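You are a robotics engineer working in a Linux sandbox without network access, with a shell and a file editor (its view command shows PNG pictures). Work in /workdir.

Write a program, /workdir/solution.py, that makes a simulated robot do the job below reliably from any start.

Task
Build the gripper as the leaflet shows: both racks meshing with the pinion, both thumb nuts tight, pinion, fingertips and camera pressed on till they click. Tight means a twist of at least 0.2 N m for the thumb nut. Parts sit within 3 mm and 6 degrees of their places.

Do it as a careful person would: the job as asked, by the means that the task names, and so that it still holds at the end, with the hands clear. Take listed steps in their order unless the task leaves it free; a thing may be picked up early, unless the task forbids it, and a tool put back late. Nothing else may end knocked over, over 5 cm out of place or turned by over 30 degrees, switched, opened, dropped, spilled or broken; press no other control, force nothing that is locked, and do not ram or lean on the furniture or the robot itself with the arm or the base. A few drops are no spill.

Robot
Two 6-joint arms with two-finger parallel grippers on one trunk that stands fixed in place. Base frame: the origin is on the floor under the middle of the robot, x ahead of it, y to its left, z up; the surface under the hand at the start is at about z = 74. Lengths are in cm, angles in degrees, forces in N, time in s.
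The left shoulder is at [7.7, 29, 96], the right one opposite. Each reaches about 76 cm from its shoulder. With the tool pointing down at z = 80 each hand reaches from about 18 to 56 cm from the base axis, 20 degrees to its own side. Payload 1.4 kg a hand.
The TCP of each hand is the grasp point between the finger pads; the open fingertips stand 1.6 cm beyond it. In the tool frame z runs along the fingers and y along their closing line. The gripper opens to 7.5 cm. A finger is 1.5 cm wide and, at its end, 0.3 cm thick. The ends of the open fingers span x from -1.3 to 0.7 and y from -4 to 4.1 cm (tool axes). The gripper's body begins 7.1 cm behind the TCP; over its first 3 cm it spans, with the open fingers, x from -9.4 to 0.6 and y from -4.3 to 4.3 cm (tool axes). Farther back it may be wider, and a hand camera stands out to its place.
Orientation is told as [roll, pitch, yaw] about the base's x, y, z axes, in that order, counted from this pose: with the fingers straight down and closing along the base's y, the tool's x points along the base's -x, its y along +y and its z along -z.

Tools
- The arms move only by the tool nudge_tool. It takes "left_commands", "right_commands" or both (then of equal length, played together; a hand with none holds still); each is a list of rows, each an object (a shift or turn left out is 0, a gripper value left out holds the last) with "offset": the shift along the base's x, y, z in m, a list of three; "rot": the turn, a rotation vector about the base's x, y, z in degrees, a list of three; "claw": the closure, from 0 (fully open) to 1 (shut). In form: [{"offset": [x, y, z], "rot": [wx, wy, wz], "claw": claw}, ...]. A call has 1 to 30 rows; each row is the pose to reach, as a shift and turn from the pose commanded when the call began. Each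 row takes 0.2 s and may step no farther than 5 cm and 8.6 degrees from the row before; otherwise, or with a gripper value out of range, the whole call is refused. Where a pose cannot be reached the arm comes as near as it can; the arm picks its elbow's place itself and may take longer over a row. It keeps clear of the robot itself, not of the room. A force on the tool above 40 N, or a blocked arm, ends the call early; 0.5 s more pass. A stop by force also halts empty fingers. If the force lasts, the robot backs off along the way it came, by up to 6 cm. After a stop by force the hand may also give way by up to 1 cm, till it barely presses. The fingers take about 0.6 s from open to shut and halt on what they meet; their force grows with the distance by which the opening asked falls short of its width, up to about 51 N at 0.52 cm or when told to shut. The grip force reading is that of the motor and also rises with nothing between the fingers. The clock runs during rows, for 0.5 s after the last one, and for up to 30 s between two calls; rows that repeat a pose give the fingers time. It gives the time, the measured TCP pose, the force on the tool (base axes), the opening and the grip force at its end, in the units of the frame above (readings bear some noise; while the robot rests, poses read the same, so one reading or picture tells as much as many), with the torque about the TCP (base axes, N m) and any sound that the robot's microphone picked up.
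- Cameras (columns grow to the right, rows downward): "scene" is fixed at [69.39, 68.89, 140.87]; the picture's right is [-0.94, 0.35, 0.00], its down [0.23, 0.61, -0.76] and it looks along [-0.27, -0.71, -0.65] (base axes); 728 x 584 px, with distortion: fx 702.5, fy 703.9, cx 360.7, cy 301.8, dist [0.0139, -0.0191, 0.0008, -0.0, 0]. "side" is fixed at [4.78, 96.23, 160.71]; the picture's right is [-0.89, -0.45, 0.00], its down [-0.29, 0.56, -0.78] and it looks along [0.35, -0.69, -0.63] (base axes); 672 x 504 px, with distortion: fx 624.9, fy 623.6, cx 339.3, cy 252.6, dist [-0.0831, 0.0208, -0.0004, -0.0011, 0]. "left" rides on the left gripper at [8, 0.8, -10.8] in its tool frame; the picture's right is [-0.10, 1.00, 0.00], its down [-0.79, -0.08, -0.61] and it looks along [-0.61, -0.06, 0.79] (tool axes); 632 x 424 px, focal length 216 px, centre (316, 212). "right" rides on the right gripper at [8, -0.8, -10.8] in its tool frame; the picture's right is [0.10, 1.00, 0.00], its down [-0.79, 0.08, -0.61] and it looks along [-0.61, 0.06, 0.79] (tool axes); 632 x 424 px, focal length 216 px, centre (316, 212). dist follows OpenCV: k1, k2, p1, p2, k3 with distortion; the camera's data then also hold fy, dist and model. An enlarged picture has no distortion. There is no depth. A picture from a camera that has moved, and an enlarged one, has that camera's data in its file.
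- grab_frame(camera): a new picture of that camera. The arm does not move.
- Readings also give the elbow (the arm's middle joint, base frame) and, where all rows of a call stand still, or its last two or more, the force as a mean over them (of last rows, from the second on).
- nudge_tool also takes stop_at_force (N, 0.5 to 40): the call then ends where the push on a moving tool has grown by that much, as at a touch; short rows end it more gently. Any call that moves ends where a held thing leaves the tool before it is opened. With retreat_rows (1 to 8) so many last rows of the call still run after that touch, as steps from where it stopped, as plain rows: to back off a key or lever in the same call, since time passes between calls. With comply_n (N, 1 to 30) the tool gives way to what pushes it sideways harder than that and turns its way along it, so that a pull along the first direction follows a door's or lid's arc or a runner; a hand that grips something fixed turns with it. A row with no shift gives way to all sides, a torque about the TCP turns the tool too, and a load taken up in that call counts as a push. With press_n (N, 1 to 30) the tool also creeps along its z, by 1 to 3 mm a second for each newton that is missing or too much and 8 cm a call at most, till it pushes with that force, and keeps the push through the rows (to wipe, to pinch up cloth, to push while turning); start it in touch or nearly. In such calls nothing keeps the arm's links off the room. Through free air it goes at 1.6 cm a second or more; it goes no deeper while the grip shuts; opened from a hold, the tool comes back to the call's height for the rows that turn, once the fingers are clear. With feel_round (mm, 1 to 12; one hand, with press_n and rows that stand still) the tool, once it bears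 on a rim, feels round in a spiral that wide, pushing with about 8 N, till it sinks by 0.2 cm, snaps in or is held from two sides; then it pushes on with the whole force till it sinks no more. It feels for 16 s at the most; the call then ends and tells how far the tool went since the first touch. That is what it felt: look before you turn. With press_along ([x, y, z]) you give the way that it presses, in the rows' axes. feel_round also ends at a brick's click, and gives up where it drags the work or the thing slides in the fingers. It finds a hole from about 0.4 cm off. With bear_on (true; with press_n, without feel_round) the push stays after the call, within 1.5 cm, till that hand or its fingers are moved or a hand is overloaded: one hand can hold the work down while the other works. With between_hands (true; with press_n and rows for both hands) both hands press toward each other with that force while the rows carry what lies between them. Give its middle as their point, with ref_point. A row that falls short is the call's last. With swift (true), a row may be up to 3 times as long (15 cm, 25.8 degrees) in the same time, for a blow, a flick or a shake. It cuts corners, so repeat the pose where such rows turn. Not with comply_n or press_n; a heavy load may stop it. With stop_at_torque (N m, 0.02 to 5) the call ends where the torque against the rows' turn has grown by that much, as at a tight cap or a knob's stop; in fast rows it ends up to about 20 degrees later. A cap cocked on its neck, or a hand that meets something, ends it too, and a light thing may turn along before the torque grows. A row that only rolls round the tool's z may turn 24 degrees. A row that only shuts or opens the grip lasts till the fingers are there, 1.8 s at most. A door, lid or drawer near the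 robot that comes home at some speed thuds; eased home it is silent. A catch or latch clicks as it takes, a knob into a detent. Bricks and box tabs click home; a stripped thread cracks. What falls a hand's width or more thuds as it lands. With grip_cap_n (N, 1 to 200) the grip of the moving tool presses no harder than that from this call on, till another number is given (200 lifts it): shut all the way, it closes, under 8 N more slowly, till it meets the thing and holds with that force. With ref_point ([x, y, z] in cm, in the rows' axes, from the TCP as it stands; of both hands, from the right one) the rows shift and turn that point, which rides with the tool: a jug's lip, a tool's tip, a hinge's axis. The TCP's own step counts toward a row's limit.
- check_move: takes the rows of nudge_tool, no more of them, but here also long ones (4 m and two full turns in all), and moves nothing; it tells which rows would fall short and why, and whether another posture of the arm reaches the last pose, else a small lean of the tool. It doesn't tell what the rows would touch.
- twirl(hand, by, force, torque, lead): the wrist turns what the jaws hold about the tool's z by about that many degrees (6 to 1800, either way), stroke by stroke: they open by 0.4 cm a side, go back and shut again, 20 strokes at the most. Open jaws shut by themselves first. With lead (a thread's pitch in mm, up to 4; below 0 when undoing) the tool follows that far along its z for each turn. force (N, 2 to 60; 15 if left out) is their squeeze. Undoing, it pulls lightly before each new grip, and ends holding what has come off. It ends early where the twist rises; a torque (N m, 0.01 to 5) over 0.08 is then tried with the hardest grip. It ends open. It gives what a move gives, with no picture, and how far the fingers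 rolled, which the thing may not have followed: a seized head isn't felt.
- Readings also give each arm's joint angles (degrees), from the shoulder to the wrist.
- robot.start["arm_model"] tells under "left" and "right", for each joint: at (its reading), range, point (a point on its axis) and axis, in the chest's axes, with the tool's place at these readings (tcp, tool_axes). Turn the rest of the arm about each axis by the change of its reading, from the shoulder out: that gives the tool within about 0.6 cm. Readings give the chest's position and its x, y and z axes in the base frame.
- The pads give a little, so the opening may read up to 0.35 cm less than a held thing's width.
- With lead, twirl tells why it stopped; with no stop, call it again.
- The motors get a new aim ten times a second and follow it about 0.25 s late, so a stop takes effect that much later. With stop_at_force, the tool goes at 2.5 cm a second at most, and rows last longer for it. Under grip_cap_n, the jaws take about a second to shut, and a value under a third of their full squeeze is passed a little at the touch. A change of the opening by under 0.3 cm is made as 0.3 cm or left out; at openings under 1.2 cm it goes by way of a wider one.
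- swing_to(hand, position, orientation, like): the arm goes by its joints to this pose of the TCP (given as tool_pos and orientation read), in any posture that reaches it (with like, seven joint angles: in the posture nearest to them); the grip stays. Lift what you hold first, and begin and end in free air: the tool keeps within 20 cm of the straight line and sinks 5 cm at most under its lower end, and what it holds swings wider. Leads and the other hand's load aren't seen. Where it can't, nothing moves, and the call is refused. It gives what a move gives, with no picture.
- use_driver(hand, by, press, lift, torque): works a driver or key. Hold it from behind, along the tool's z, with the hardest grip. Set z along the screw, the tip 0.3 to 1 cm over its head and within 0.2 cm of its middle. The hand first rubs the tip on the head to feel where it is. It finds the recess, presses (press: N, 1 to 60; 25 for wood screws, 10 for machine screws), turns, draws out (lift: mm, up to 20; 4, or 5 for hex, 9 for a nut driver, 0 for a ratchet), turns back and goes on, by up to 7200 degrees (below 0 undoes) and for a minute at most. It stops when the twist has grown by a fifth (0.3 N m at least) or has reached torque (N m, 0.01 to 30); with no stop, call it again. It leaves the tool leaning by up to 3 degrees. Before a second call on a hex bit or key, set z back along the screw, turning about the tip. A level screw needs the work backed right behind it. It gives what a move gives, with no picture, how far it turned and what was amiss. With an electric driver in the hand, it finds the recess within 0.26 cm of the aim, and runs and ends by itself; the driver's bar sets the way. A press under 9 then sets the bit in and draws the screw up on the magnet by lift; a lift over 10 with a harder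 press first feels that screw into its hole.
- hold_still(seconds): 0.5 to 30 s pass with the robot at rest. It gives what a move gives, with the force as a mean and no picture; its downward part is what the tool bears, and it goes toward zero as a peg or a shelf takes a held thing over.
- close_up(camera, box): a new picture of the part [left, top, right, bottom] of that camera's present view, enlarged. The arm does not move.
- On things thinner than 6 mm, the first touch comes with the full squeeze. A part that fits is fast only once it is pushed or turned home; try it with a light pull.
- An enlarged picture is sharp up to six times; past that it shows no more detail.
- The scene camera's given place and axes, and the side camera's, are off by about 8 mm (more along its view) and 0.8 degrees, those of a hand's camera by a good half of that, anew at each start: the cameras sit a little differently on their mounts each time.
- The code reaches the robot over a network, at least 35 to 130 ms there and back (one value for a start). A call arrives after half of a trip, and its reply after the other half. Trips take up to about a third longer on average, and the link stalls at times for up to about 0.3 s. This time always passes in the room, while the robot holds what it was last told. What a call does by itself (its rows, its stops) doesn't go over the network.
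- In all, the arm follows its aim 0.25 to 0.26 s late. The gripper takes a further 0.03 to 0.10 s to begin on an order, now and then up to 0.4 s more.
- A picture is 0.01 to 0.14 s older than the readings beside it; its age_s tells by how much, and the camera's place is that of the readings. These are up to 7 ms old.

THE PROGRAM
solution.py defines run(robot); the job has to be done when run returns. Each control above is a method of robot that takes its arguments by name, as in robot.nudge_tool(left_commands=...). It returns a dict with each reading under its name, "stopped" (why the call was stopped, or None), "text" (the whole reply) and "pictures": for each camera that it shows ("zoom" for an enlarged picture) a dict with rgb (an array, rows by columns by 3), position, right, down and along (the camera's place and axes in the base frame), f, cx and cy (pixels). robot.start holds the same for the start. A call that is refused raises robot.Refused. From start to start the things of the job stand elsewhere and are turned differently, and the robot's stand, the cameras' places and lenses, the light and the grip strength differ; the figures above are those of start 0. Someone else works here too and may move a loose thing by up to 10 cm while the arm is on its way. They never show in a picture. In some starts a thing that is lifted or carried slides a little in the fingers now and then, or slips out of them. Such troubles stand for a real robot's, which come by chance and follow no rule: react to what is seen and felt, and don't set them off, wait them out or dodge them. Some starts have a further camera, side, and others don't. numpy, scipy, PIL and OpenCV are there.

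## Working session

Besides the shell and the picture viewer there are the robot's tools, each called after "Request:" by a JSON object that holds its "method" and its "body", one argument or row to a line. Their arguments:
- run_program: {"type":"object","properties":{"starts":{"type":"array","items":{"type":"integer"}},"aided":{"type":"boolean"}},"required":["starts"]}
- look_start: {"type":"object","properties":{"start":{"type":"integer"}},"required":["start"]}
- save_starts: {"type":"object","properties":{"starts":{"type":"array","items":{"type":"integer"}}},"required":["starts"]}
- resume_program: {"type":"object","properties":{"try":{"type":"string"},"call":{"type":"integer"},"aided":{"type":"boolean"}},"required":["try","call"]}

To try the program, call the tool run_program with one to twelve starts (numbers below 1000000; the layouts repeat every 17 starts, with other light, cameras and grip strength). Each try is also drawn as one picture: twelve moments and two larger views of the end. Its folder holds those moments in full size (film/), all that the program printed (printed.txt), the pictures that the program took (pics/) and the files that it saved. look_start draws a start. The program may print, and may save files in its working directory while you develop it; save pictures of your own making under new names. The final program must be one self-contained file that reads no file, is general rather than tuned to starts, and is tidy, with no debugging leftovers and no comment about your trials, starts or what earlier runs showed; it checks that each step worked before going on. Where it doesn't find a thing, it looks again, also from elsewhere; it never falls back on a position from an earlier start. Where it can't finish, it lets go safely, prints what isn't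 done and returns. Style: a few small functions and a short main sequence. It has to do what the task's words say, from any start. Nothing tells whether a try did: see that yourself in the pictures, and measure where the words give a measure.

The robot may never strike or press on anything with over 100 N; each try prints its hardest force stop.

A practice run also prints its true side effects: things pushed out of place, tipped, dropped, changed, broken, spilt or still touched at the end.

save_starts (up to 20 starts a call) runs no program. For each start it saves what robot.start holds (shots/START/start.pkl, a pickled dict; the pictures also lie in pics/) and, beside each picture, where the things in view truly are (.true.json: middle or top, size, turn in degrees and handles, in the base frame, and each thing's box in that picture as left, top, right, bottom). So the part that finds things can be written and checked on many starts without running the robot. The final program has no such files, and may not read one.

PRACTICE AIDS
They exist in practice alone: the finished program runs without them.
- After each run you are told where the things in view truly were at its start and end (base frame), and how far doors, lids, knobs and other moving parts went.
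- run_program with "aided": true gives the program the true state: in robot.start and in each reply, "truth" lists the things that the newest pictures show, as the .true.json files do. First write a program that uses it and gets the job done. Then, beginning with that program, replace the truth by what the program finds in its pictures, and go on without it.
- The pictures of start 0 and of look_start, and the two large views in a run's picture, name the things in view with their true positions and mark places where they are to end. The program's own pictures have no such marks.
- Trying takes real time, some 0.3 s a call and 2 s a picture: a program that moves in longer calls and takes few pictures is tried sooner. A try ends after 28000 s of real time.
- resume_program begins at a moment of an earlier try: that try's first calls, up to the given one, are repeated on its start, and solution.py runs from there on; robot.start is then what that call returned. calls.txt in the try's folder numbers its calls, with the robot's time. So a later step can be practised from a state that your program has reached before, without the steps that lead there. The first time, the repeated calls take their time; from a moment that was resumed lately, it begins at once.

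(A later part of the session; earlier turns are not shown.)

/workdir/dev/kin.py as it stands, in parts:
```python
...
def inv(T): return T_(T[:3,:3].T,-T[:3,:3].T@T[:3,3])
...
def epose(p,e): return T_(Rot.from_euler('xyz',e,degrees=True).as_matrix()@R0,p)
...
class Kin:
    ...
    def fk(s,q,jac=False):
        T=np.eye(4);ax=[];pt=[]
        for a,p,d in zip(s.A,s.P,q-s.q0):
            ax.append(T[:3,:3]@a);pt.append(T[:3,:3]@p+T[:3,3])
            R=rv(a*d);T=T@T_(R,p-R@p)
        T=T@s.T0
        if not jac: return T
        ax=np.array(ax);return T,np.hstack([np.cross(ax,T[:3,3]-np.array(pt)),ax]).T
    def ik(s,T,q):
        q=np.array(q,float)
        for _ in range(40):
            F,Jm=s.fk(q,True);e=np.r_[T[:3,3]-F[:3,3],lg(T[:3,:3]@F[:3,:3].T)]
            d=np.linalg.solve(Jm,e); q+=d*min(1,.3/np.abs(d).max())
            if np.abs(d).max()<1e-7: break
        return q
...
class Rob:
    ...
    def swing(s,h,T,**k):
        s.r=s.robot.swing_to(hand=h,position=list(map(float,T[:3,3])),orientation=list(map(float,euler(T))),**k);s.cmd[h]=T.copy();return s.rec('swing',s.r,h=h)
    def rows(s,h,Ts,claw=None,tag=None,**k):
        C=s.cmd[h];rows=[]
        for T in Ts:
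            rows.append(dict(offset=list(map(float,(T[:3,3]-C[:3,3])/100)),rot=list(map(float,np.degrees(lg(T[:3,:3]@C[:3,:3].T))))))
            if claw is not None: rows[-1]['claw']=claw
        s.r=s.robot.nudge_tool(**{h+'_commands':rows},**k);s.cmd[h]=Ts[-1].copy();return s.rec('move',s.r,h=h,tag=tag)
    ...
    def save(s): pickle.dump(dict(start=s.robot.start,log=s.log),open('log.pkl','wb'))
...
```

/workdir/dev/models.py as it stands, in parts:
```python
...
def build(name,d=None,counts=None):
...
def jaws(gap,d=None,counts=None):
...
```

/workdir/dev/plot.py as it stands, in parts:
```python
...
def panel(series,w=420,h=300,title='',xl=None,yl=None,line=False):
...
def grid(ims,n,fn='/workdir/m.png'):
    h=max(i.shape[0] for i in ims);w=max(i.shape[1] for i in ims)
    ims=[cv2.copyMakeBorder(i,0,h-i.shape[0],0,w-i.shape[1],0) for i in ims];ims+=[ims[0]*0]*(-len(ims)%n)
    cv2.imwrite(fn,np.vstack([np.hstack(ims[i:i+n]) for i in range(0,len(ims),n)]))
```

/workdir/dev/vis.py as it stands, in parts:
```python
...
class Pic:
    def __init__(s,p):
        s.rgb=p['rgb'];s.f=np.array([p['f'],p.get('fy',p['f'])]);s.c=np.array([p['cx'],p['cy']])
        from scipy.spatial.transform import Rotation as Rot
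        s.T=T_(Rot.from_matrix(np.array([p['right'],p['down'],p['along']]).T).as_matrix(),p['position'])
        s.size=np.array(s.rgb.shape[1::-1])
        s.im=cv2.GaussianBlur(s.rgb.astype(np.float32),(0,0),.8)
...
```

View /workdir/m.png

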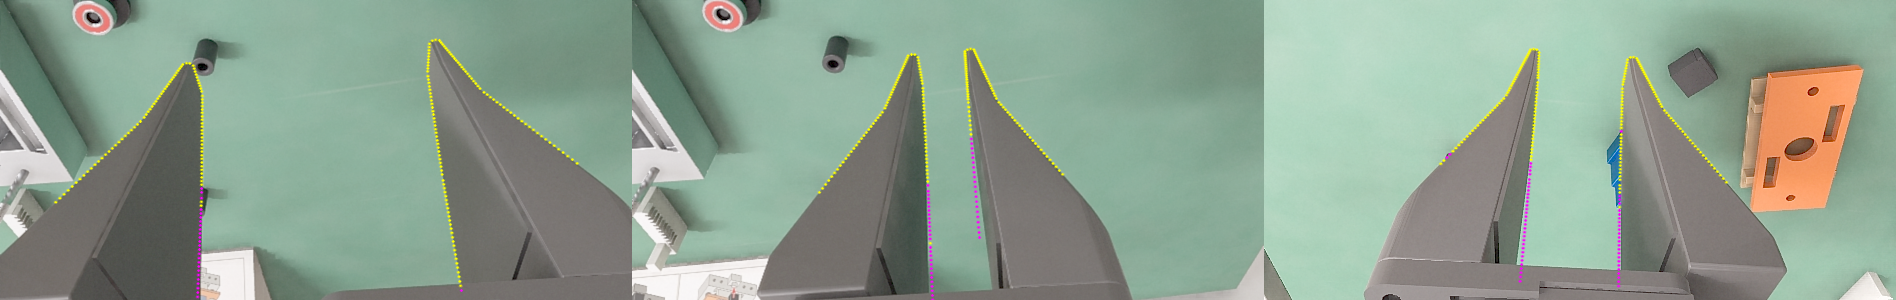

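```bash
cd /workdir; python3 - <<'EOF'
import json
d=dict(z0=1.53,f0=.61,f1=.66,f2=.66,b0=-.59,b1=-2.57,b2=-4.33,zk=-1.19,t0=.26,t1=.76,t2=2.03,o0=.66,o1=.64,o2=.64)
json.dump(d,open('dev/jaw.json','w'))
EOF
cat > solution.py <<'EOF'
import sys; sys.path.insert(0,'/workdir/dev')
from kin import *
def run(robot):
    b=Rob(robot);h='left';k=b.k[h];rng=np.random.default_rng(0)
    T=epose([45,15,88],[0,0,0])
    b.swing(h,T); q0=k.ik(T,k.q(b.r))
    for mode in range(4):
      for i in range(90):
        q=k.q(b.r);s=np.where(np.abs(q0-q)>np.radians(1.5),np.sign(q0-q),rng.choice([-1,1],6))
        u=s*np.radians([0,0,0,1,1,1])*rng.uniform(.3,1.5,6)
        if mode==0: qs=[q+u]
        if mode==1: u=u*1.6;qs=[q+u,q]
        if mode==2: qs=[q+u*f for f in(.5,.7,.8,.9,1,1)]
        if mode==3: u=s*np.radians([0,2.4,0,0,0,0])*rng.uniform(.5,1.8,6);qs=[q+u,q]
        b.rows(h,[k.fk(x) for x in qs],tag=(mode,q,u))
        if mode in(0,2): b.rows(h,[k.fk(k.q(b.r))],tag=None)
    b.save()
EOF
cat > dev/a2.py <<'EOF'
from kin import *
from plot import *
import glob
L=pickle.load(open(sorted(glob.glob('/workdir/runs/*/log.pkl'))[-1],'rb'));k=Kin(L['start'],'left')
D=[[],[],[],[]];rel=[]
for p,e in zip(L['log'],L['log'][1:]):
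    if e['tag'] is None: rel.append(np.array(e['r']['left_tool_pos'])-p['r']['left_tool_pos']);continue
    m,q,u=e['tag'];D[m].append(np.degrees([u,k.q(e['r'])-q]))
D=np.array(D);print('move on relaxing',np.std(rel,0),'big joints sd',D[:3,:,1,:3].std(1),'others when j1 pulsed',D[3,:,1].std(0))
grid([panel([(np.abs(D[m,:,0,j]),D[m,:,1,j]*np.sign(D[m,:,0,j])) for m in (range(3) if j>1 else [3])],450,380,f'j{j}: blue step, red pulse, green ramp') for j in (3,4,5,1)],4)
EOF
```

```text
(no output)
```

Request:
{"method": "run_program", "body": {
  "starts": [1]
}}

```text
start 1: the program ran to its end; ended at 539 s after 541 calls; force stops 0; side effects: none; picture: runs/011_start1/film.png
truly, at the start (base frame, cm): gripper body middle [42.8, 17.0, 77.8], turned -23.0 degrees; servo middle [57.5, 26.6, 76.2], turned -172.0 degrees; ball bearing middle [39.0, 35.4, 75.5], turned -63.0 degrees; cover plate middle [44.3, 2.2, 75.7], turned 10.0 degrees; gear rack middle [52.0, 33.6, 76.4], turned -144.0 degrees; black spacer middle [31.4, 4.0, 75.1], turned -82.0 degrees; gripper finger middle [50.6, -13.6, 77.0], turned -89.0 degrees; gear rack middle [27.7, 25.5, 76.4], turned -65.0 degrees; black spacer middle [53.9, 45.4, 75.1], turned -179.0 degrees; gripper finger middle [56.6, 11.3, 77.0], turned -57.0 degrees; brass pinion middle [49.5, 42.4, 74.9], turned -126.0 degrees; thumb nut middle [51.6, -8.4, 74.6], turned 66.0 degrees; rubber fingertip middle [40.1, -6.1, 74.7], turned -31.0 degrees; thumb nut middle [32.1, 18.8, 74.6], turned 87.0 degrees; rubber fingertip middle [62.5, -4.7, 74.7], turned -56.0 degrees; wrist camera middle [58.5, 35.1, 74.8], turned 56.0 degrees
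truly, at the end (base frame, cm): gripper body middle [42.8, 17.0, 77.8], turned -23.0 degrees; servo middle [57.5, 26.6, 76.2], turned -172.0 degrees; ball bearing middle [39.0, 35.4, 75.5], turned -63.0 degrees; cover plate middle [44.3, 2.2, 75.7], turned 10.0 degrees; gear rack middle [52.0, 33.6, 76.4], turned -144.0 degrees; black spacer middle [31.4, 4.0, 75.1], turned -82.0 degrees; gripper finger middle [50.6, -13.6, 77.0], turned -89.0 degrees; gear rack middle [27.7, 25.5, 76.4], turned -65.0 degrees; black spacer middle [53.9, 45.4, 75.1], turned -179.0 degrees; gripper finger middle [56.6, 11.3, 77.0], turned -57.0 degrees; brass pinion middle [49.5, 42.4, 74.9], turned -126.0 degrees; thumb nut middle [51.6, -8.4, 74.6], turned 66.0 degrees; rubber fingertip middle [40.1, -6.1, 74.7], turned -31.0 degrees; thumb nut middle [32.1, 18.8, 74.6], turned 87.0 degrees; rubber fingertip middle [62.5, -4.7, 74.7], turned -56.0 degrees; wrist camera middle [58.5, 35.1, 74.8], turned 56.0 degrees
```

```bash
cd /workdir; python3 dev/a2.py
```

```text
move on relaxing [0.03805109 0.02645961 0.01407212] big joints sd [[0.04624116 0.02039252 0.09871237]
 [0.0390458  0.03324666 0.07423344]
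 [0.03351572 0.02210968 0.04911018]] others when j1 pulsed [0.03405612 0.45320253 0.05639128 0.04576868 0.02024975 0.02204999]
```

View /workdir/m.png

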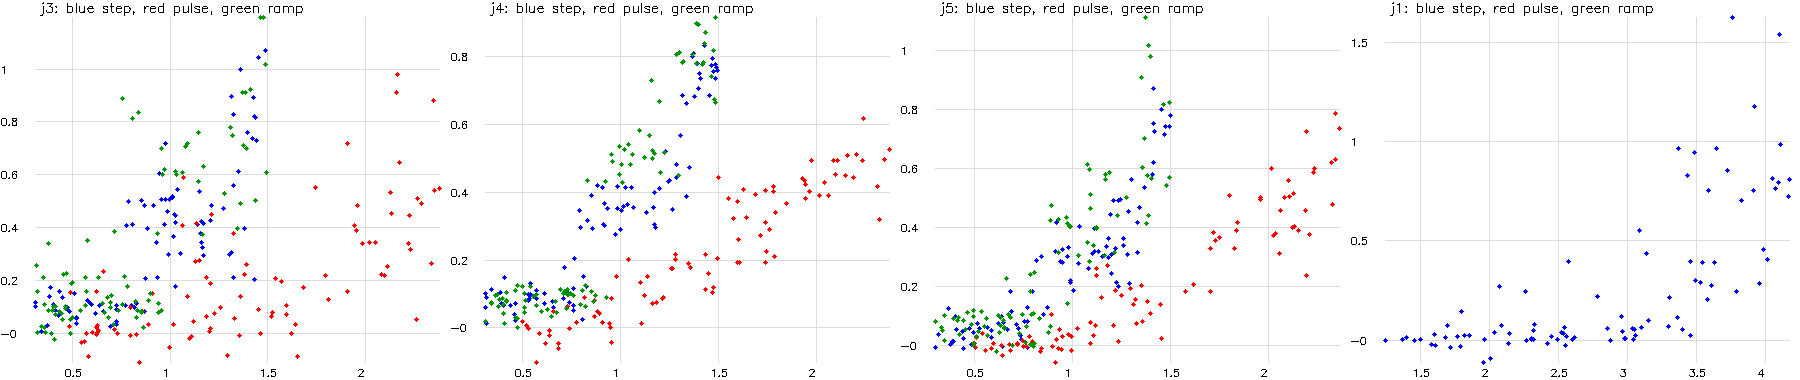

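```bash
cd /workdir/dev; python3 - <<'EOF'
from kin import *
np.set_printoptions(precision=2,suppress=True,linewidth=200)
for run in('005_start0','006_start0','011_start1'):
    L=pickle.load(open(f'/workdir/runs/{run}/log.pkl','rb'));k=Kin(L['start'],'left');E=[];Tq=[]
    for e in L['log'][1:]:
        r=e['r'];q=k.q(r);E.append(k.ik(e['cmd']['left'],q)-q);F,Jm=k.fk(q,True);Jm[:3]/=100;Tq.append(Jm.T@np.r_[r['left_wrist_force'],r['left_torque']])
    E=np.array(E);Tq=np.array(Tq);A=np.c_[E,np.ones(len(E))];x=np.linalg.lstsq(A,-Tq,rcond=None)[0]
    print(run,'diag',np.diag(x),'bias',x[6],'res',(A@x+Tq).std(0),'sdE',np.degrees(E.std(0)))
    if run[2]=='6': print(x[:6].T)
EOF
```

```text
005_start0 diag [33.74 10.73 86.58 34.55  6.37  4.75] bias [ 0.01 -0.21 -0.43 -0.31 -0.02  0.02] res [0.21 0.43 0.74 0.51 0.09 0.06] sdE [0.15 0.47 0.38 0.3  0.45 0.31]
006_start0 diag [32.98  8.46 63.57 31.18  6.19  5.47] bias [-0.01  0.31  0.55  0.4   0.02 -0.04] res [0.23 0.62 1.07 0.78 0.09 0.06] sdE [0.27 0.95 0.55 0.53 0.57 0.56]
[[ 32.98  -2.86   0.38  -1.27  -1.12  -1.35]
 [-14.49   8.46  48.19  20.16  -1.2    0.12]
 [-21.89 -28.58  63.57  37.75  -0.09   0.32]
 [-13.92 -38.92  39.17  31.18   0.79   0.31]
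 [-15.75   1.18   1.89   1.49   6.19  -1.57]
 [  4.46   2.06  -2.62  -1.89  -0.53   5.47]]
011_start1 diag [-15.04   1.97 290.57  30.27   6.59   5.33] bias [-0.07 -0.06 -0.16 -0.14  0.03 -0.01] res [0.22 0.45 0.78 0.57 0.09 0.05] sdE [0.04 0.19 0.07 0.35 0.36 0.4 ]/workdir/dev/kin.py:31: RuntimeWarning: divide by zero encountered in scalar divide
  d=np.linalg.solve(Jm,e); q+=d*min(1,.3/np.abs(d).max())
```

```bash
cd /workdir/dev; python3 - <<'EOF' 2>/dev/null
from kin import *
np.set_printoptions(precision=2,suppress=True,linewidth=200)
for run in('005_start0','006_start0'):
  L=pickle.load(open(f'/workdir/runs/{run}/log.pkl','rb'));k=Kin(L['start'],'left')
  for lam in(1,.3,.1,.03,0):
    A=[];Y=[];E=[];W=[]
    for e in L['log'][1:]:
        r=e['r'];q=k.q(r);d=k.ik(e['cmd']['left'],q)-q;F,Jm=k.fk(q,True);Jm[:3]/=100
        M=np.linalg.inv(Jm.T)[:3] if lam==1 else np.linalg.solve(Jm@Jm.T+np.diag([0,0,0,1,1,1])*(1/max(lam,1e-4)-1),Jm)[:3]
        A.append(np.c_[M*d,np.eye(3)]);Y.append(r['left_wrist_force']);E.append(d);W.append(r['left_wrist_force']+r['left_torque'])
    A=np.vstack(A);Y=np.ravel(Y);x=np.linalg.lstsq(A,-Y,rcond=None)[0];print(run,lam,x,(A@x+Y).reshape(-1,3).std(0))
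  E=np.c_[np.degrees(E),np.ones(len(E))];x=np.linalg.lstsq(E,np.array(W),rcond=None)[0];print(x.T,(E@x-W).std(0))
print(np.linalg.inv(Jm.T)*np.pi/180*[80,80,80,10,10,10])
EOF
```

```text
005_start0 1 [ 36.3   29.65  25.89 -22.34 -19.73   1.67   1.16  -0.59   0.14] [2.34 1.11 1.03]
005_start0 0.3 [ 41.49  41.79 100.11  46.34  10.47  14.92   1.69  -0.8    0.69] [2.41 1.17 1.1 ]
005_start0 0.1 [ 41.5   38.   115.21  46.55  12.5   37.55   1.75  -0.83   0.67] [2.43 1.18 1.08]
005_start0 0.03 [ 41.32  36.95 120.24  46.42  13.07  59.44   1.77  -0.84   0.66] [2.43 1.19 1.08]
005_start0 0 [ 41.17  36.55 122.41  46.33  13.16  73.94   1.78  -0.84   0.65] [2.43 1.19 1.08]
[[ 1.72 -2.14  3.79  2.2  -1.98  0.29 -1.28]
 [ 0.88  1.01 -1.56 -0.71  0.61  0.01  0.63]
 [ 0.58  0.88  2.03  0.44 -0.64  0.21 -0.38]
 [ 0.03 -0.01 -0.03 -0.04 -0.08  0.01 -0.  ]
 [ 0.03  0.01  0.01 -0.06  0.01 -0.01 -0.01]
 [-0.01 -0.01 -0.01 -0.01  0.01 -0.08  0.01]] [2.14 1.08 0.88 0.03 0.03 0.02]
006_start0 1 [ 37.38  29.01  19.9  -17.71  51.14   4.34  -1.68   0.65  -0.38] [3.39 1.25 1.38]
006_start0 0.3 [40.33 46.12 81.9  33.5   6.34  7.21 -1.92  0.73 -0.58] [3.8  1.35 1.45]
006_start0 0.1 [40.24 41.85 93.75 32.39  5.9   5.97 -1.94  0.74 -0.56] [3.88 1.37 1.39]
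006_start0 0.03 [40.14 40.63 97.37 32.08  6.01 -0.72 -1.94  0.74 -0.55] [3.9  1.38 1.38]
006_start0 0 [40.09 40.14 98.82 31.99  6.11 -8.41 -1.95  0.74 -0.55] [3.9  1.38 1.37]
[[-0.64 -2.52  2.87  1.87  0.    0.07  1.69]
 [ 1.76  0.82 -1.07 -0.77 -0.08  0.13 -0.67]
 [-0.46  0.84  1.57  0.37 -0.1   0.    0.52]
 [ 0.02 -0.   -0.   -0.02 -0.09 -0.    0.  ]
 [-0.02  0.01 -0.02 -0.07  0.03 -0.    0.01]
 [-0.    0.   -0.   -0.    0.01 -0.09  0.01]] [3.36 1.23 1.08 0.03 0.03 0.02]
[[ -0.95   6.84 -11.93   0.64   0.    -0.12]
 [ -2.89  -2.24   3.92  -0.21   0.    -0.36]
 [  0.    -0.32  -4.98   0.66   0.     0.  ]
 [  0.48   0.54  -0.93   0.1    0.17   0.06]
 [ -0.16   1.66  -2.64   0.29  -0.05  -0.02]
 [ -0.13  -0.09   0.16  -0.01  -0.     0.16]]
```

```bash
mkdir -p /workdir/src; cd /workdir
cat > build.py <<'EOF'
import glob,sys
s='\n\n'.join(open(f).read().rstrip('\n')+'\n' for f in sorted(glob.glob('/workdir/src/*.py')))
open('/workdir/dev/main.py','w').write(s)
if sys.argv[1:]==['final']: open('/workdir/solution.py','w').write(s)
EOF
cat > src/a_geo.py <<'EOF'
"""Builds the gripper of the leaflet from the parts that lie on the table.

The hand cameras fit edge models of the parts, first to find them, then to line the held part up
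with its seat. Lengths are in cm and angles in radians; poses are 4 x 4 matrices.
"""
from itertools import product

import cv2
import numpy as np
from scipy.optimize import least_squares
from scipy.spatial import ConvexHull
from scipy.spatial.transform import Rotation

X, Y, Z = np.eye(3)
DEG = np.pi / 180
TABLE = 74.0


class Trouble(Exception):
    """A step did not work out."""


# ---------------------------------------------------------------- poses

def unit(v):
    return v / (np.linalg.norm(v, axis=-1, keepdims=True) + 1e-12)


def pose(at=(0, 0, 0), turn=(0, 0, 0)):
    """The pose with this position and rotation vector (or rotation matrix)."""
    turn = np.asarray(turn, float)
    T = np.eye(4)
    T[:3, :3] = turn if turn.ndim == 2 else cv2.Rodrigues(turn)[0]
    T[:3, 3] = at
    return T


def spin(degrees, axis=Z):
    return pose(turn=degrees * DEG * axis)


def inv(T):
    return pose(-T[:3, :3].T @ T[:3, 3], T[:3, :3].T)


def apply(T, points):
    return points @ T[:3, :3].T + T[:3, 3]


def rotvec(R):
    return Rotation.from_matrix(R[:3, :3]).as_rotvec()


def change(A, B):
    """Shift and turn from pose A to pose B, in A's axes."""
    D = inv(A) @ B
    return np.r_[D[:3, 3], rotvec(D)]


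def error(A, B):
    """Shift and turn from pose A to pose B, in the base axes."""
    return np.r_[B[:3, 3] - A[:3, 3], rotvec(B[:3, :3] @ A[:3, :3].T)]


def raised(T, height):
    return pose(height * Z) @ T


def level(T):
    """The pose turned by the least angle that brings its steepest axis upright."""
    k = np.abs(T[2, :3]).argmax()
    axis = T[:3, k] * np.sign(T[2, k])
    return pose(T[:3, 3], spin(np.arccos(min(axis[2], 1)) / DEG, unit(np.cross(axis, Z)))[:3, :3] @ T[:3, :3])


def turned(axis, angle, v):
    """Vectors v turned about one axis, each by its own angle."""
    c, s = np.cos(angle)[..., None], np.sin(angle)[..., None]
    return v * c + np.cross(axis, v) * s + axis * (v @ axis)[..., None] * (1 - c)


def angle_about(axis, a, b):
    return np.arctan2(np.cross(a, b) @ axis, (a * b).sum(-1) - (a @ axis) * (b @ axis))


# ---------------------------------------------------------------- shapes of the parts

def rect(x0, x1, y0, y1):
    return np.array([[x0, y0], [x1, y0], [x1, y1], [x0, y1]], float)


def ring(r, n, x=0, y=0):
    a = np.arange(n) * 2 * np.pi / n
    return np.c_[x + r * np.cos(a), y + r * np.sin(a)]


class Shape:
    """A thing as convex solids and as points along its edges.

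    A row of `points` holds the centre of the edge's rounding, the edge's direction, the normals of
    its two faces, the rounding's radius, and whether the edge shows only as an outline.
    """

    def __init__(self, step=0.08):
        self.step, self.points, self.solids, self.planes = step, np.zeros((0, 14)), [], []

    def edge(self, a, b, n1, n2, round_=0, outline=False):
        a, b, n1, n2 = (np.array(v, float) for v in (a, b, n1, n2))
        length = np.linalg.norm(b - a)
        spare = 0 if outline else min(round_ + 0.03, length / 4)
        n = max(1, round((length - 2 * spare) / self.step))
        along = spare + (length - 2 * spare) * (np.arange(n)[:, None] + 0.5) / n
        centres = a + unit(b - a) * along - round_ * (n1 + n2) / (1 + n1 @ n2)
        rest = np.tile(np.r_[unit(b - a), n1, n2, round_, outline], (n, 1))
        self.points = np.vstack([self.points, np.c_[centres, rest]])
        return self

    def rim(self, corners, z, up=1, side=1, round_=0, closed=True):
        """A level polygon of edges; `up` -1 on an underside, `side` -1 round a hole."""
        for a, b in zip(corners if closed else corners[:-1], np.roll(corners, -1, 0)):
            self.edge([*a, z], [*b, z], up * Z, side * unit(np.cross([*(b - a), 0], Z)), round_)
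        return self

    def circle(self, r, z, x=0, y=0, up=1, side=1, round_=0):
        n = max(16, round(2 * np.pi * r / self.step))
        out, top = np.c_[ring(1, n), np.zeros(n)], np.tile(up * Z, (n, 1))
        centres = [x, y, z] + out * r - round_ * (top + side * out)
        rows = np.c_[centres, np.cross(Z, out), top, side * out, np.full(n, round_), np.zeros(n)]
        self.points = np.vstack([self.points, rows])
        return self

    def uprights(self, corners, z0, z1, round_=0, outline=False):
        normals = unit(np.cross(np.c_[np.roll(corners, -1, 0) - corners, np.zeros(len(corners))], Z))
        for p, n1, n2 in zip(corners, np.roll(normals, 1, 0), normals):
            self.edge([*p, z0], [*p, z1], n1, n2, round_, outline)
        return self

    def hull(self, vertices):
        self.solids.append(np.array(vertices, float))
        self.planes.append(np.unique(ConvexHull(vertices).equations.round(5), axis=0))
        return self

    def prism(self, corners, z0, z1):
        return self.hull([[*p, z] for z in (z0, z1) for p in corners])

    def box(self, x0, x1, y0, y1, z0, z1, round_=0, foot=False):
        corners = rect(x0, x1, y0, y1)
        self.rim(corners, z1, round_=round_).uprights(corners, z0, z1, round_).prism(corners, z0, z1)
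        return self.rim(corners, z0, -1, round_=round_) if foot else self

    def rod(self, r, z0, z1, x=0):
        return self.uprights(rect(x - r, x + r, -r, r), z0, z1, r, True).prism(ring(r, 12, x), z0, z1)

    @property
    def vertices(self):
        return np.vstack(self.solids)


def body_shape():
    s = Shape(0.12).box(-6.6, 6.6, -2.9, 2.9, 0, 3.14)
    s.rim(rect(-1.06, 3.06, -1.05, 1.05), 3.14, side=-1).rim(rect(-3.65, 4.42, -2.41, -1.34), 3.14, side=-1)
    s.rim(np.array([[3.65, 2.41], [-4.42, 2.41], [-4.42, 1.34], [3.2, 1.34]]), 3.14, side=-1, closed=False)
    for x in (-5.2, 5.2):
        s.rod(0.295, 3.14, 7.4, x).circle(0.2, 7.5, x)
    return s.box(-1.39, 1.39, -4.8, -2.8, 0, 1.72).box(-0.59, 0.59, -4.2, -3.66, 1.72, 2.82, 0.03)


def servo_shape():
    s = Shape().box(-1, 3, -1, 1, 0, 3.75, 0.06, True).box(-1.7, 3.7, -0.9, 0.9, 2.8, 3.05, 0.03, True)
    for x, y in product((-1.4, 3.41), (-0.5, 0.5)):
        s.circle(0.205, 3.05, x, y)
    return s.rod(0.66, 3.75, 3.9).circle(0.66, 3.9).rod(0.29, 3.9, 4.33).circle(0.22, 4.4)


def pinion_shape():
    s = Shape(0.06)
    for k, side in product(range(16), (1, -1)):
        flank = np.array([[1.02, -0.158 * side, 0], [1.35, -0.054 * side, 0]])[::side]
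        s.rim(apply(spin(22.5 * k), flank)[:, :2], 1.0, closed=False)
    return s.prism(ring(1.35, 16), 0, 1.0).rod(0.38, 1.0, 1.7).circle(0.285, 1.79)


def bearing_shape():
    s = Shape(0.06).rod(1.1, 0.04, 0.64).circle(1.1, 0.64).circle(1.1, 0.04, up=-1)
    return s.circle(0.922, 0.68).circle(0.568, 0.68)


def rack_shape():
    s = Shape().box(-3.2, 3.2, -0.486, 0.486, 0, 2.69, 0.04, True)
    s.box(1.22, 2.36, -0.405, 0.405, 2.6, 4.81, 0.06)
    for x, side in product(-3.007 + 0.4712 * np.arange(11), (1, -1)):
        s.rim(np.array([[x + 0.16 * side, 0.486], [x + 0.042 * side, 0.83]])[::side], 2.69, closed=False)
    return s.prism(rect(-3.15, 1.85, 0.4, 0.8), 1.83, 2.69)


def spacer_shape():
    s = Shape(0.05).rod(0.7, 0, 2.3).circle(0.7, 2.3, round_=0.03).circle(0.7, 0, up=-1, round_=0.03)
    return s.circle(0.33, 2.24, side=-1).circle(0.33, 0.06, up=-1, side=-1)


def cover_shape():
    s = Shape(0.12).box(-6.6, 6.6, -2.9, 2.9, 0, 0.65, foot=True).circle(1.18, 0.65, side=-1)
    for k in (1, -1):
        s.circle(0.36, 0.65, k * 5.2, side=-1).rim(k * rect(-3.85, -0.55, 1.37, 2.35), 0.65, side=-1)
    return s


def nut_shape():
    s = Shape(0.06).rod(1.25, 0.49, 1.2).circle(1.25, 1.2).circle(1.25, 0.49, up=-1)
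    return s.circle(1.15, 1.3).circle(0.32, 1.3, side=-1).prism(ring(0.8, 12), 0, 1.3)


def finger_shape():
    s = Shape().box(-0.95, 0.95, -0.75, 2.76, 0, 1.6, 0.02, True)
    s.rim(rect(-0.635, 0.635, -0.435, 0.435), 1.6, side=-1)
    return s.box(-0.645, 0.645, 0.99, 2.76, 1.5, 3.97, 0.06).box(-0.4, 0.4, 1.085, 2.66, 3.9, 6.0, 0.06)


def tip_shape():
    s = Shape(0.05).box(-0.74, 0.74, -1.14, 1.14, 0, 2.05, foot=True)
    s.rim(rect(-0.44, 0.44, -0.84, 0.84), 0, -1, -1)
    return s.box(-0.74, 0.74, -1.13, 1.13, 1.9, 2.5, 0.15)


def camera_shape():
    s = Shape(0.06).box(-1.1, 1.1, -0.8, 0.8, 0, 2.6, 0.02, True)
    s.rim(rect(-0.633, 0.633, -0.33, 0.33), 0, -1, -1)
    return s.rod(0.59, 2.6, 3.18).circle(0.59, 3.22, round_=0.04)


def jaws_shape(gap):
    """The robot's two fingers in the tool frame."""
    s = Shape(0.1)
    for k in (1, -1):
        def line(xs, thickness=(0, 0, 0)):
            return [np.array([x, k * (gap / 2 + t), z]) for x, t, z in zip(xs, thickness, (1.53, -1.19, -4.3))]
        front, back = line((0.61, 0.66, 0.66)), line((-0.59, -2.57, -4.33))
        outer = line((0.66, 0.64, 0.64), (0.26, 0.76, 2.03))
        for i in (0, 1):
            s.edge(*back[i:i + 2], -k * Y, [-0.8, 0, 0.6]).edge(*front[i:i + 2], -k * Y, X, outline=True)
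            s.edge(*outer[i:i + 2], X, unit(np.array([-0.1, k, 0.4])))
            s.hull(front[i:i + 2] + outer[i:i + 2] + back[i:i + 2] + [back[i] + k * 0.25 * Y, back[i + 1] + k * 0.5 * Y])
        s.edge(front[0], back[0], -k * Y, Z).edge(front[0], outer[0], X, Z)
        s.prism(rect(-9.4, 0.7, *sorted((k * gap / 2, k * (gap / 2 + 2.6)))), -7.1, -4.3)
    return s.prism(rect(-9.4, 1.0, -6, 6), -10, -6.4)


SHAPES = dict(body=body_shape(), servo=servo_shape(), pinion=pinion_shape(), bearing=bearing_shape(),
              rack=rack_shape(), spacer=spacer_shape(), cover=cover_shape(), nut=nut_shape(),
              finger=finger_shape(), tip=tip_shape(), camera=camera_shape())
EOF
cat > src/b_vis.py <<'EOF'
# ---------------------------------------------------------------- fitting shapes to pictures

class Picture:
    """A camera's picture, with the camera's pose in the base frame."""

    def __init__(self, data, camera=None):
        self.rgb = data["rgb"]
        self.f, self.centre = data["f"], np.array([data["cx"], data["cy"]]) - 0.5
        self.size = np.array(self.rgb.shape[1::-1])
        axes = Rotation.from_matrix(np.array([data["right"], data["down"], data["along"]]).T)
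        self.camera = pose(data["position"], axes.as_matrix()) if camera is None else camera
        self.smooth = cv2.GaussianBlur(self.rgb.astype(np.float32), (0, 0), 0.8)
        self.blockers, self.maps = [], {}

    def pixels(self, points):
        local = apply(inv(self.camera), points)
        return local[..., :2] / np.maximum(local[..., 2:], 0.1) * self.f + self.centre

    def on_plane(self, uv, z):
        """Where the rays through these pixels meet the level plane at height z."""
        uv = np.asarray(uv, float)
        rays = np.concatenate([(uv - self.centre) / self.f, np.ones_like(uv[..., :1])], -1) @ self.camera[:3, :3].T
        return self.camera[:3, 3] + rays * (z - self.camera[2, 3]) / np.minimum(rays[..., 2:], -1e-3)

    def hides(self, points, blockers):
        """Which points lie behind one of the (shape, pose, margin) blockers."""
        hidden = np.zeros(len(points), bool)
        for shape, T, margin in blockers:
            start = apply(inv(T), points)
            ray = apply(inv(T), self.camera[:3, 3]) - start
            for planes in shape.planes:
                rate = planes[:, :3] @ ray.T
                t = (margin - planes[:, 3:] - planes[:, :3] @ start.T) / np.where(rate == 0, 1e-9, rate)
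                hidden |= np.where(rate < 0, t, 0).max(0) < np.where(rate >= 0, t, 1).min(0)
        return hidden

    def edges(self, shape, T, blockers=(), every=1):
        """The shape's edge points that are in sight: in the base frame, as pixels, and their normals there."""
        E = shape.points[::every]
        centre, along, n1, n2 = E[:, :3], E[:, 3:6], E[:, 6:9], E[:, 9:12]
        view = unit(apply(inv(T), self.camera[:3, 3]) - centre)
        front1, front2 = (n1 * view).sum(1) > 0, (n2 * view).sum(1) > 0
        grazing = unit(np.cross(along, view))
        grazing *= np.sign((grazing * (n1 + n2)).sum(1))[:, None]
        points = apply(T, centre + E[:, 12:13] * np.where((front1 ^ front2)[:, None], grazing, unit(n1 + n2)))
        uv = self.pixels(points)
        seen = ((front1 ^ front2) | (front1 & front2 & (E[:, 13] == 0))) & ((uv > 3) & (uv < self.size - 4)).all(1)
        seen[seen] = ~self.hides(points[seen], [(shape, T, -0.025), *self.blockers, *blockers])
        points, uv = points[seen], uv[seen]
        d = unit(self.pixels(points + 0.01 * along[seen] @ T[:3, :3].T) - uv)
        return points, uv, np.c_[d[:, 1], -d[:, 0]]

    def steps(self, uv, normals, reach):
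        """How far along each normal the likeliest colour step lies, and how much it counts."""
        s = np.arange(-int(reach) - 3, int(reach) + 4.0)
        grid = uv[:, None] + s[:, None] * normals[:, None]
        across = np.c_[-normals[:, 1], normals[:, 0]][:, None]
        profile = sum(cv2.remap(self.smooth, (grid + k * across).astype(np.float32), None, cv2.INTER_LINEAR,
                                borderMode=cv2.BORDER_REPLICATE) for k in (-1.5, 0, 1.5)) / 3
        slope = np.linalg.norm(profile[:, 2:] - profile[:, :-2], axis=2) / 2
        slope *= np.sqrt(130 / (profile[:, 1:-1].mean((1, 2))[:, None] + 30))
        s, a, b, c = s[2:-2], slope[:, :-2], slope[:, 1:-1], slope[:, 2:]
        merit = np.where((b >= a) & (b > c) & (b > 1.5), b / (b + 6), 0) * np.exp(-0.5 * (s / (0.6 * reach)) ** 2)
        best = np.arange(len(uv)), merit.argmax(1)
        a, b, c = a[best], b[best], c[best]
        fraction = np.clip(0.5 * (a - c) / np.minimum(a - 2 * b + c, -1e-6), -0.5, 0.5)
        return s[best[1]] + fraction, np.where(merit[best] > 0, b / (b + 6), 0)

    def fit(self, shapes, T, spread, reaches=(12, 8, 5, 3, 2, 2), blockers=(), prior=None, axes=None):
        """Refines the pose T of a rigid group of (shape, pose in the group); gives it with a score from 0 to 1.

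        `spread` tells how far it may shift and turn from the prior, along the group's or the given axes.
        """
        prior = T if prior is None else prior
        frame = np.kron(np.eye(2), np.eye(3) if axes is None else axes[:3, :3].T @ T[:3, :3])
        stiffness = frame.T @ np.diag(1 / np.square(spread)) @ frame
        for reach in reaches:
            placed = [(shape, T @ at, 0.02) for shape, at in shapes]
            found = [self.edges(shape, at, [*blockers, *placed[:i], *placed[i + 1:]], 1 + (reach > 6))
                     for i, (shape, at, _) in enumerate(placed)]
            points, uv, normals = (np.vstack(column) for column in zip(*found))
            if len(points) < 12:
                return T, 0.0
            offset, weight = self.steps(uv, normals, reach)
            local = apply(inv(self.camera), points)
            g = normals * self.f / local[:, 2:]
            g = np.c_[g, -(g * local[:, :2]).sum(1) / local[:, 2]] @ self.camera[:3, :3].T @ T[:3, :3]
            J, x = np.c_[g, np.cross(apply(inv(T), points), g)], np.zeros(6)
            for width in (reach, 0.6 * reach, 0.4 * reach):
                w = weight / (1 + ((offset - J @ x) / width) ** 2) ** 2 / (1 + 0.3 * reach) ** 2
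                x = np.linalg.solve(J.T @ (J * w[:, None]) + stiffness, J.T @ (w * offset) + stiffness @ change(T, prior))
            T = T @ pose(x[:3], x[3:])
        return T, float(np.mean(weight * (np.abs(offset - J @ x) < 1.3)))

    def edge_maps(self, scale):
        """How strongly the shrunken picture shows an edge, for each of twelve directions."""
        if scale not in self.maps:
            small = cv2.resize(self.smooth, None, fx=1 / scale, fy=1 / scale, interpolation=cv2.INTER_AREA)
            small = cv2.GaussianBlur(small, (0, 0), 0.6)
            gain = np.sqrt(130 / (small.mean(2, keepdims=True) + 30))
            gx, gy = (cv2.Sobel(small, -1, k, 1 - k, scale=1 / 8) * gain for k in (1, 0))
            maps = []
            for c, s in ring(1, 24)[:12]:
                g = np.linalg.norm(gx * c + gy * s, axis=2) - 1.5 * np.linalg.norm(gy * c - gx * s, axis=2)
                maps.append(cv2.GaussianBlur((g.clip(0) / (g.clip(0) + 6)).astype(np.float32), (0, 0), 0.8))
            self.maps[scale] = np.array(maps)
        return self.maps[scale]

    def slide(self, shapes, T, reach, blockers=(), level_=False):
        """Shifts the group across the view (or along the table) by up to `reach` to where its edges match best."""
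        placed = [(shape, T @ at, 0.02) for shape, at in shapes]
        found = [self.edges(shape, at, [*blockers, *placed[:i], *placed[i + 1:]], 2)
                 for i, (shape, at, _) in enumerate(placed)]
        points, uv, normals = (np.vstack(column) for column in zip(*found))
        if len(points) < 8:
            return T, 0.0
        depth = apply(inv(self.camera), points)[:, 2].mean()
        scale = int(np.clip(np.ptp(uv, axis=0).max() / 45, 2, 6))
        r = int(reach * self.f / depth / scale) + 1
        maps = np.pad(self.edge_maps(scale), ((0, 0), (r + 1, r + 1), (r + 1, r + 1)))
        k = np.round(np.arctan2(normals[:, 1], normals[:, 0]) * 12 / np.pi).astype(int) % 12
        u, v = np.round((uv + 0.5) / scale + 0.5).astype(int).T
        match = np.lib.stride_tricks.sliding_window_view(maps, (2 * r + 1, 2 * r + 1), (1, 2))[k, v, u].mean(0)
        moved = (np.array(np.unravel_index(match.argmax(), match.shape))[::-1] - r) * scale
        middle = points.mean(0)
        if level_:
            shift = self.on_plane(self.pixels(middle) + moved, middle[2]) - middle
        else:
            shift = self.camera[:3, :2] @ moved * depth / self.f
        return pose(shift) @ T, float(match.max())

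    def silhouette(self, shape, T):
        mask = np.zeros(self.size[::-1], np.uint8)
        for solid in shape.solids:
            outline = cv2.convexHull(self.pixels(apply(T, solid)).clip(-5000, 5000).round().astype(np.int32))
            cv2.fillConvexPoly(mask, outline, 1)
        return mask > 0


def alone(name):
    return [(SHAPES[name], np.eye(4))]
EOF
cat > src/c_arm.py <<'EOF'
# ---------------------------------------------------------------- the arms

JOINTS = [0, 1, 3, 4, 5, 6]
DOWN = spin(180, Y)
FRICTION = np.array([0.3, 1.2, 0.7, 0.6, 0.72, 0.65]) * DEG
STIFFNESS = np.array([60, 60, 60, 30, 6, 6]) * 100.0
OPEN = 7.5


def tool_pose(at, yaw=0, lean=0):
    """Fingers down at this point; the hand then leans toward its camera's side by `lean` degrees."""
    return pose(at) @ spin(yaw) @ spin(-lean, Y) @ DOWN


class Arm:
    """One arm with its hand and camera. Joint angles are the motors' readings; poses are true ones."""

    def __init__(self, robot, side):
        self.robot, self.side = robot, side
        model, chest = robot.start["arm_model"][side], np.round(robot.start["chest position"], 1)
        self.home, self.limits = np.radians(model["at"])[JOINTS], np.radians(model["range"])[JOINTS]
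        self.pivots, self.axes = np.array(model["point"])[JOINTS] + chest, unit(np.array(model["axis"])[JOINTS])
        self.home_tool = pose(model["tcp"] + chest, Rotation.from_matrix(np.array(model["tool_axes"]).T).as_matrix())
        self.bias, self.sounds = np.zeros(6), ""
        self.read(robot.start)
        self.lens = Picture(robot.start["pictures"][side])
        self.mount = inv(self.chain(self.q)[0]) @ self.lens.camera
        self.aim, self.opening = self.chain(self.q)[0], OPEN

    def chain(self, q):
        """The tool's pose and its Jacobian for these angles of the links."""
        T, axes, pivots = np.eye(4), [], []
        for axis, pivot, angle in zip(self.axes, self.pivots, q - self.home):
            axes.append(T[:3, :3] @ axis)
            pivots.append(apply(T, pivot))
            R = cv2.Rodrigues(axis * angle)[0]
            T = T @ pose(pivot - R @ pivot, R)
        T = T @ self.home_tool
        return T, np.c_[np.cross(axes, T[:3, 3] - pivots), axes].T

    def tool(self, q=None):
        return self.chain((self.q if q is None else q) + self.bias)[0]

    def jacobian(self):
        return self.chain(self.q + self.bias)[1]

    def angles(self, T):
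        """Joint angles for a stack of tool poses, in closed form; nan where the arm is too short."""
        (a0, n, _, _, a4, a5), (p0, p1, p2, p3, p4, p5) = self.axes, self.pivots
        wrist0 = p4 + a4 * ((p5 - p4) @ a4)
        R = T[..., :3, :3] @ self.home_tool[:3, :3].T
        wrist = R @ (wrist0 - self.home_tool[:3, 3]) + T[..., :3, 3]
        d0 = angle_about(a0, wrist0 - p0, wrist - p0)
        roll_axis = turned(a0, -d0, R @ a5)
        yaw_axis = unit(np.cross(n, roll_axis)) * np.sign(np.cross(n, a5) @ a4)
        pitch = angle_about(n, a4, yaw_axis)
        d4 = angle_about(a4, a5, turned(n, -pitch, roll_axis))
        d5 = -angle_about(a5, a4, (turned(a0, d0, yaw_axis)[..., None, :] @ R)[..., 0, :])
        reach = p0 + turned(a0, -d0, wrist - p0) - turned(n, pitch, wrist0 - p3) - p1
        upper, fore = p2 - p1, p3 - p2
        cosine = ((reach ** 2).sum(-1) - upper @ upper - fore @ fore) / 2 / np.sqrt((upper @ upper) * (fore @ fore))
        d2 = np.arccos(np.where(np.abs(cosine) < 1, cosine, np.nan)) - angle_about(n, upper, fore)
        d1 = angle_about(n, upper + turned(n, d2, fore), reach)
        q = self.home + np.stack([d0, d1, d2, pitch - d1 - d2, d4, d5], -1) - self.bias
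        return (q + np.pi) % (2 * np.pi) - np.pi

    def room(self, q):
        """The least angle that the joints have left before their ends, in degrees."""
        low = np.maximum(self.limits[:, 0], np.array([-90, -90, 20, -90, 15, -180]) * DEG)
        return np.nan_to_num(np.minimum(q - low, self.limits[:, 1] - q).min(-1) / DEG, nan=-99)

    def solve(self, T):
        q = self.angles(T)
        if self.room(q) < -3:
            raise Trouble(f"the {self.side} arm cannot reach")
        F, J = self.chain(q + self.bias)
        return (q + np.linalg.solve(J, error(F, T))).clip(*(self.limits + [0.3 * DEG, -0.3 * DEG]).T)

    def read(self, reply):
        """Takes the readings over; the tool's pose makes the coarsely given joint angles finer."""
        q = np.radians(reply[self.side + "_joint angles"])[JOINTS]
        turn = Rotation.from_euler("xyz", reply[self.side + "_orientation"], degrees=True).as_matrix()
        self.reading = pose(reply[self.side + "_tool_pos"], turn) @ DOWN
        F, J = self.chain(q)
        weights = np.array([0.1, 0.1, 0.1, 1, 1, 1])
        self.q = q + np.linalg.lstsq(np.vstack([J * weights[:, None], np.eye(6)]),
                                     np.r_[error(F, self.reading) * weights, np.zeros(6)], rcond=None)[0]
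        self.gap = reply[self.side + "_finger_gap"]
        self.sounds += " ".join(line for line in reply["text"].splitlines() if "click" in line or "thud" in line)

    def rows(self, path, pace=1.0):
        """The motors' aims along a path of joint angles, with as many in between as the step limits ask."""
        aims, last = [], self.aim
        for q in path:
            step = error(last, self.chain(q)[0])
            n = int(max(np.linalg.norm(step[:3]) / 4.5, np.linalg.norm(step[3:]) / (8 * DEG)) / pace) + 1
            aims += [pose(last[:3, 3] + step[:3] * k / n, pose(turn=step[3:] * k / n)[:3, :3] @ last[:3, :3])
                     for k in range(1, n + 1)]
            last = aims[-1]
        return aims

    def commands(self, aims):
        steps = [error(self.aim, aim) for aim in aims]
        return {self.side + "_commands": [dict(offset=(s[:3] / 100).tolist(), rot=(s[3:] / DEG).tolist(),
                                               claw=float(np.clip(1 - self.opening / OPEN, 0, 1))) for s in steps]}

    def play(self, path, pace=1.0, **options):
        aims = self.rows(path, pace)
        for k in range(0, len(aims), 30):
            reply = self.robot.nudge_tool(**self.commands(aims[k:k + 30]), **options)
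            self.aim = aims[k:k + 30][-1]
            self.read(reply)
            if reply["stopped"]:
                self.aim = self.reading
                raise Trouble(f"the {self.side} arm was stopped: {reply['stopped']}")

    def rest(self):
        """Takes the strain off the joints."""
        self.play([self.q])

    def anchor(self):
        """Makes the motors' aim known again, in free air."""
        angles = Rotation.from_matrix((self.reading @ DOWN)[:3, :3]).as_euler("xyz", degrees=True)
        self.aim = self.reading
        self.read(self.robot.swing_to(hand=self.side, position=self.aim[:3, 3].tolist(), orientation=angles.tolist()))

    def open_to(self, gap, **options):
        self.opening = min(gap, OPEN)
        self.play([self.q] * 5, **options)

    def follow(self, path, pace=1.0):
        """Goes along a path of joint angles, leading each joint by the lag that its friction causes."""
        path = np.array([self.q, *path])
        moves = np.diff(path, axis=0)
        total = np.abs(moves).sum(0)
        lead = FRICTION * np.clip(moves / (np.abs(moves).max(0) * 0.15 + 1e-9), -1, 1) * np.clip(total / (0.3 * DEG), 0, 1)
        self.play([path[0] + lead[0], *(path[1:] + lead), path[-1] + lead[-1]], pace)

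    def line(self, T, step=1.5):
        """Moves the tool straight to T."""
        start = self.tool()
        way = error(start, T)
        n = int(max(np.linalg.norm(way[:3]) / step, np.linalg.norm(way[3:]) / (6 * DEG))) + 1
        self.follow([self.solve(pose(start[:3, 3] + way[:3] * k / n, pose(turn=way[3:] * k / n)[:3, :3] @ start[:3, :3]))
                     for k in range(1, n + 1)])

    def look(self, at=None, radius=None, near=None):
        """A picture of the hand camera: the whole view, or enlarged round a point."""
        self.lens.camera = self.tool() @ self.mount
        if at is None:
            data = self.robot.grab_frame(camera=self.side)["pictures"][self.side]
        else:
            size, distance = self.lens.size, np.linalg.norm(at - self.lens.camera[:3, 3])
            stretch = distance / max(apply(inv(self.lens.camera), at)[2], 0.3 * distance)
            half = size / 2 * np.clip(radius / distance * self.lens.f * stretch ** 1.5 / (size[1] / 2), 1 / 6, 0.99)
            middle = self.lens.pixels(at).clip(half, size - half)
            box = np.r_[middle - half, middle + half].round().astype(int).tolist()
            data = self.robot.close_up(camera=self.side, box=box)["pictures"]["zoom"]
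        picture = Picture(data, self.lens.camera)
        picture.blockers = [(jaws_shape(self.gap), self.tool(), 0.04)]
        return picture

    def find_mount(self):
        """Finds from its view of the open fingers how the camera sits on the hand."""
        picture = self.look(apply(self.tool(), -0.8 * Z), 5.0)
        picture.blockers, jaws = [], [(jaws_shape(self.gap), np.eye(4))]
        T = picture.slide(jaws, self.tool(), 1.3)[0]
        T, score = picture.fit(jaws, T, [0.5] * 3 + [0.007] * 3, (16, 12, 8, 5, 3, 2, 2), prior=self.tool())
        if score > 0.5:
            self.mount = inv(T) @ picture.camera
        return score > 0.5
EOF
cat > dev/hook.py <<'EOF'
"""development wrapper: records pictures, prints, and draws overlays"""
import sys,pickle,time,cv2,numpy as np,os
import main as M
np.set_printoptions(precision=2,suppress=True,linewidth=200)
NAMES={'gripper body':'body','servo':'servo','ball bearing':'bearing','cover plate':'cover','gear rack':'rack','black spacer':'spacer','gripper finger':'finger','brass pinion':'pinion','thumb nut':'nut','rubber fingertip':'tip','wrist camera':'camera'}
def draw(pic,items,gamma=.7,k=1,crop=False,text=''):
    im=cv2.resize((255*(pic.rgb[...,::-1]/255.)**gamma).astype(np.uint8),None,fx=k,fy=k,interpolation=cv2.INTER_CUBIC);U=[np.zeros((0,2))]
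    for i,(shape,T) in enumerate(items):
        P,uv,N=pic.edges(shape,T,[(s,t,.02) for j,(s,t) in enumerate(items) if j!=i]);U.append(uv)
        if not len(P): continue
        d,w=pic.steps(uv,N,2)
        for p,ok in zip((uv+.5)*k-.5,(np.abs(d)<1.3)&(w>0)): cv2.circle(im,tuple(np.round(p*16).astype(int)),10,(0,255,255) if ok else (255,0,255),-1,cv2.LINE_AA,4)
    U=np.vstack(U)*k
    if crop and len(U): a=np.maximum(U.min(0)-25,0).astype(int);b=(U.max(0)+25).astype(int);im=im[a[1]:b[1],a[0]:b[0]].copy()
    cv2.putText(im,text,(3,14),0,.45,(255,255,255),1,cv2.LINE_AA);return im
def pack(pic): return dict(rgb=pic.rgb,f=pic.f,cx=pic.centre[0]+.5,cy=pic.centre[1]+.5,right=pic.camera[:3,0],down=pic.camera[:3,1],along=pic.camera[:3,2],position=pic.camera[:3,3])
EOF
python3 build.py; cd dev; python3 - <<'EOF'
from hook import *;from main import *
class R: start=pickle.load(open('/workdir/shots/4/start.pkl','rb'))
for side in('left','right'):
    a=Arm(R,side);rng=np.random.default_rng(0);Q=rng.uniform([-30,0,30,-30,40,-110],[70,70,120,85,140,110],(300,6))*DEG
    T=np.array([a.tool(q) for q in Q]);t=time.time();print(np.abs(a.angles(T)-Q).max(0)/DEG,np.abs(a.solve(T[0])-Q[0]).max()/DEG,time.time()-t)
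    for x in(20,30,40,50): print(x,[ (a.angles(tool_pose([x,a.pivots[0,1],z]))/DEG).round()[1:4] for z in(76,84,100)])
t=time.time();jaws_shape(3);print(time.time()-t)
EOF
```

```text
[0.01 0.02 0.04 0.02 0.01 0.01] 2.2326017774807328e-05 0.001739501953125
20 [array([  9., 156.,  15.]), array([-10., 147.,  43.]), array([-19., 116.,  83.])]
30 [array([ 25., 131.,  24.]), array([ 12., 125.,  43.]), array([ 3., 97., 80.])]
40 [array([ 40., 103.,  36.]), array([31., 98., 51.]), array([26., 68., 86.])]
50 [array([60., 65., 55.]), array([54., 57., 68.]), array([nan, nan, nan])]
[0.01 0.03 0.06 0.04 0.01 0.01] 6.804045703892042e-06 0.0015559196472167969
20 [array([  9., 156.,  15.]), array([-10., 147.,  43.]), array([-19., 116.,  83.])]
30 [array([ 25., 132.,  24.]), array([ 12., 125.,  43.]), array([ 3., 97., 80.])]
40 [array([ 40., 103.,  36.]), array([31., 98., 51.]), array([26., 68., 86.])]
50 [array([60., 65., 55.]), array([54., 57., 68.]), array([nan, nan, nan])]
0.0021233558654785156
```

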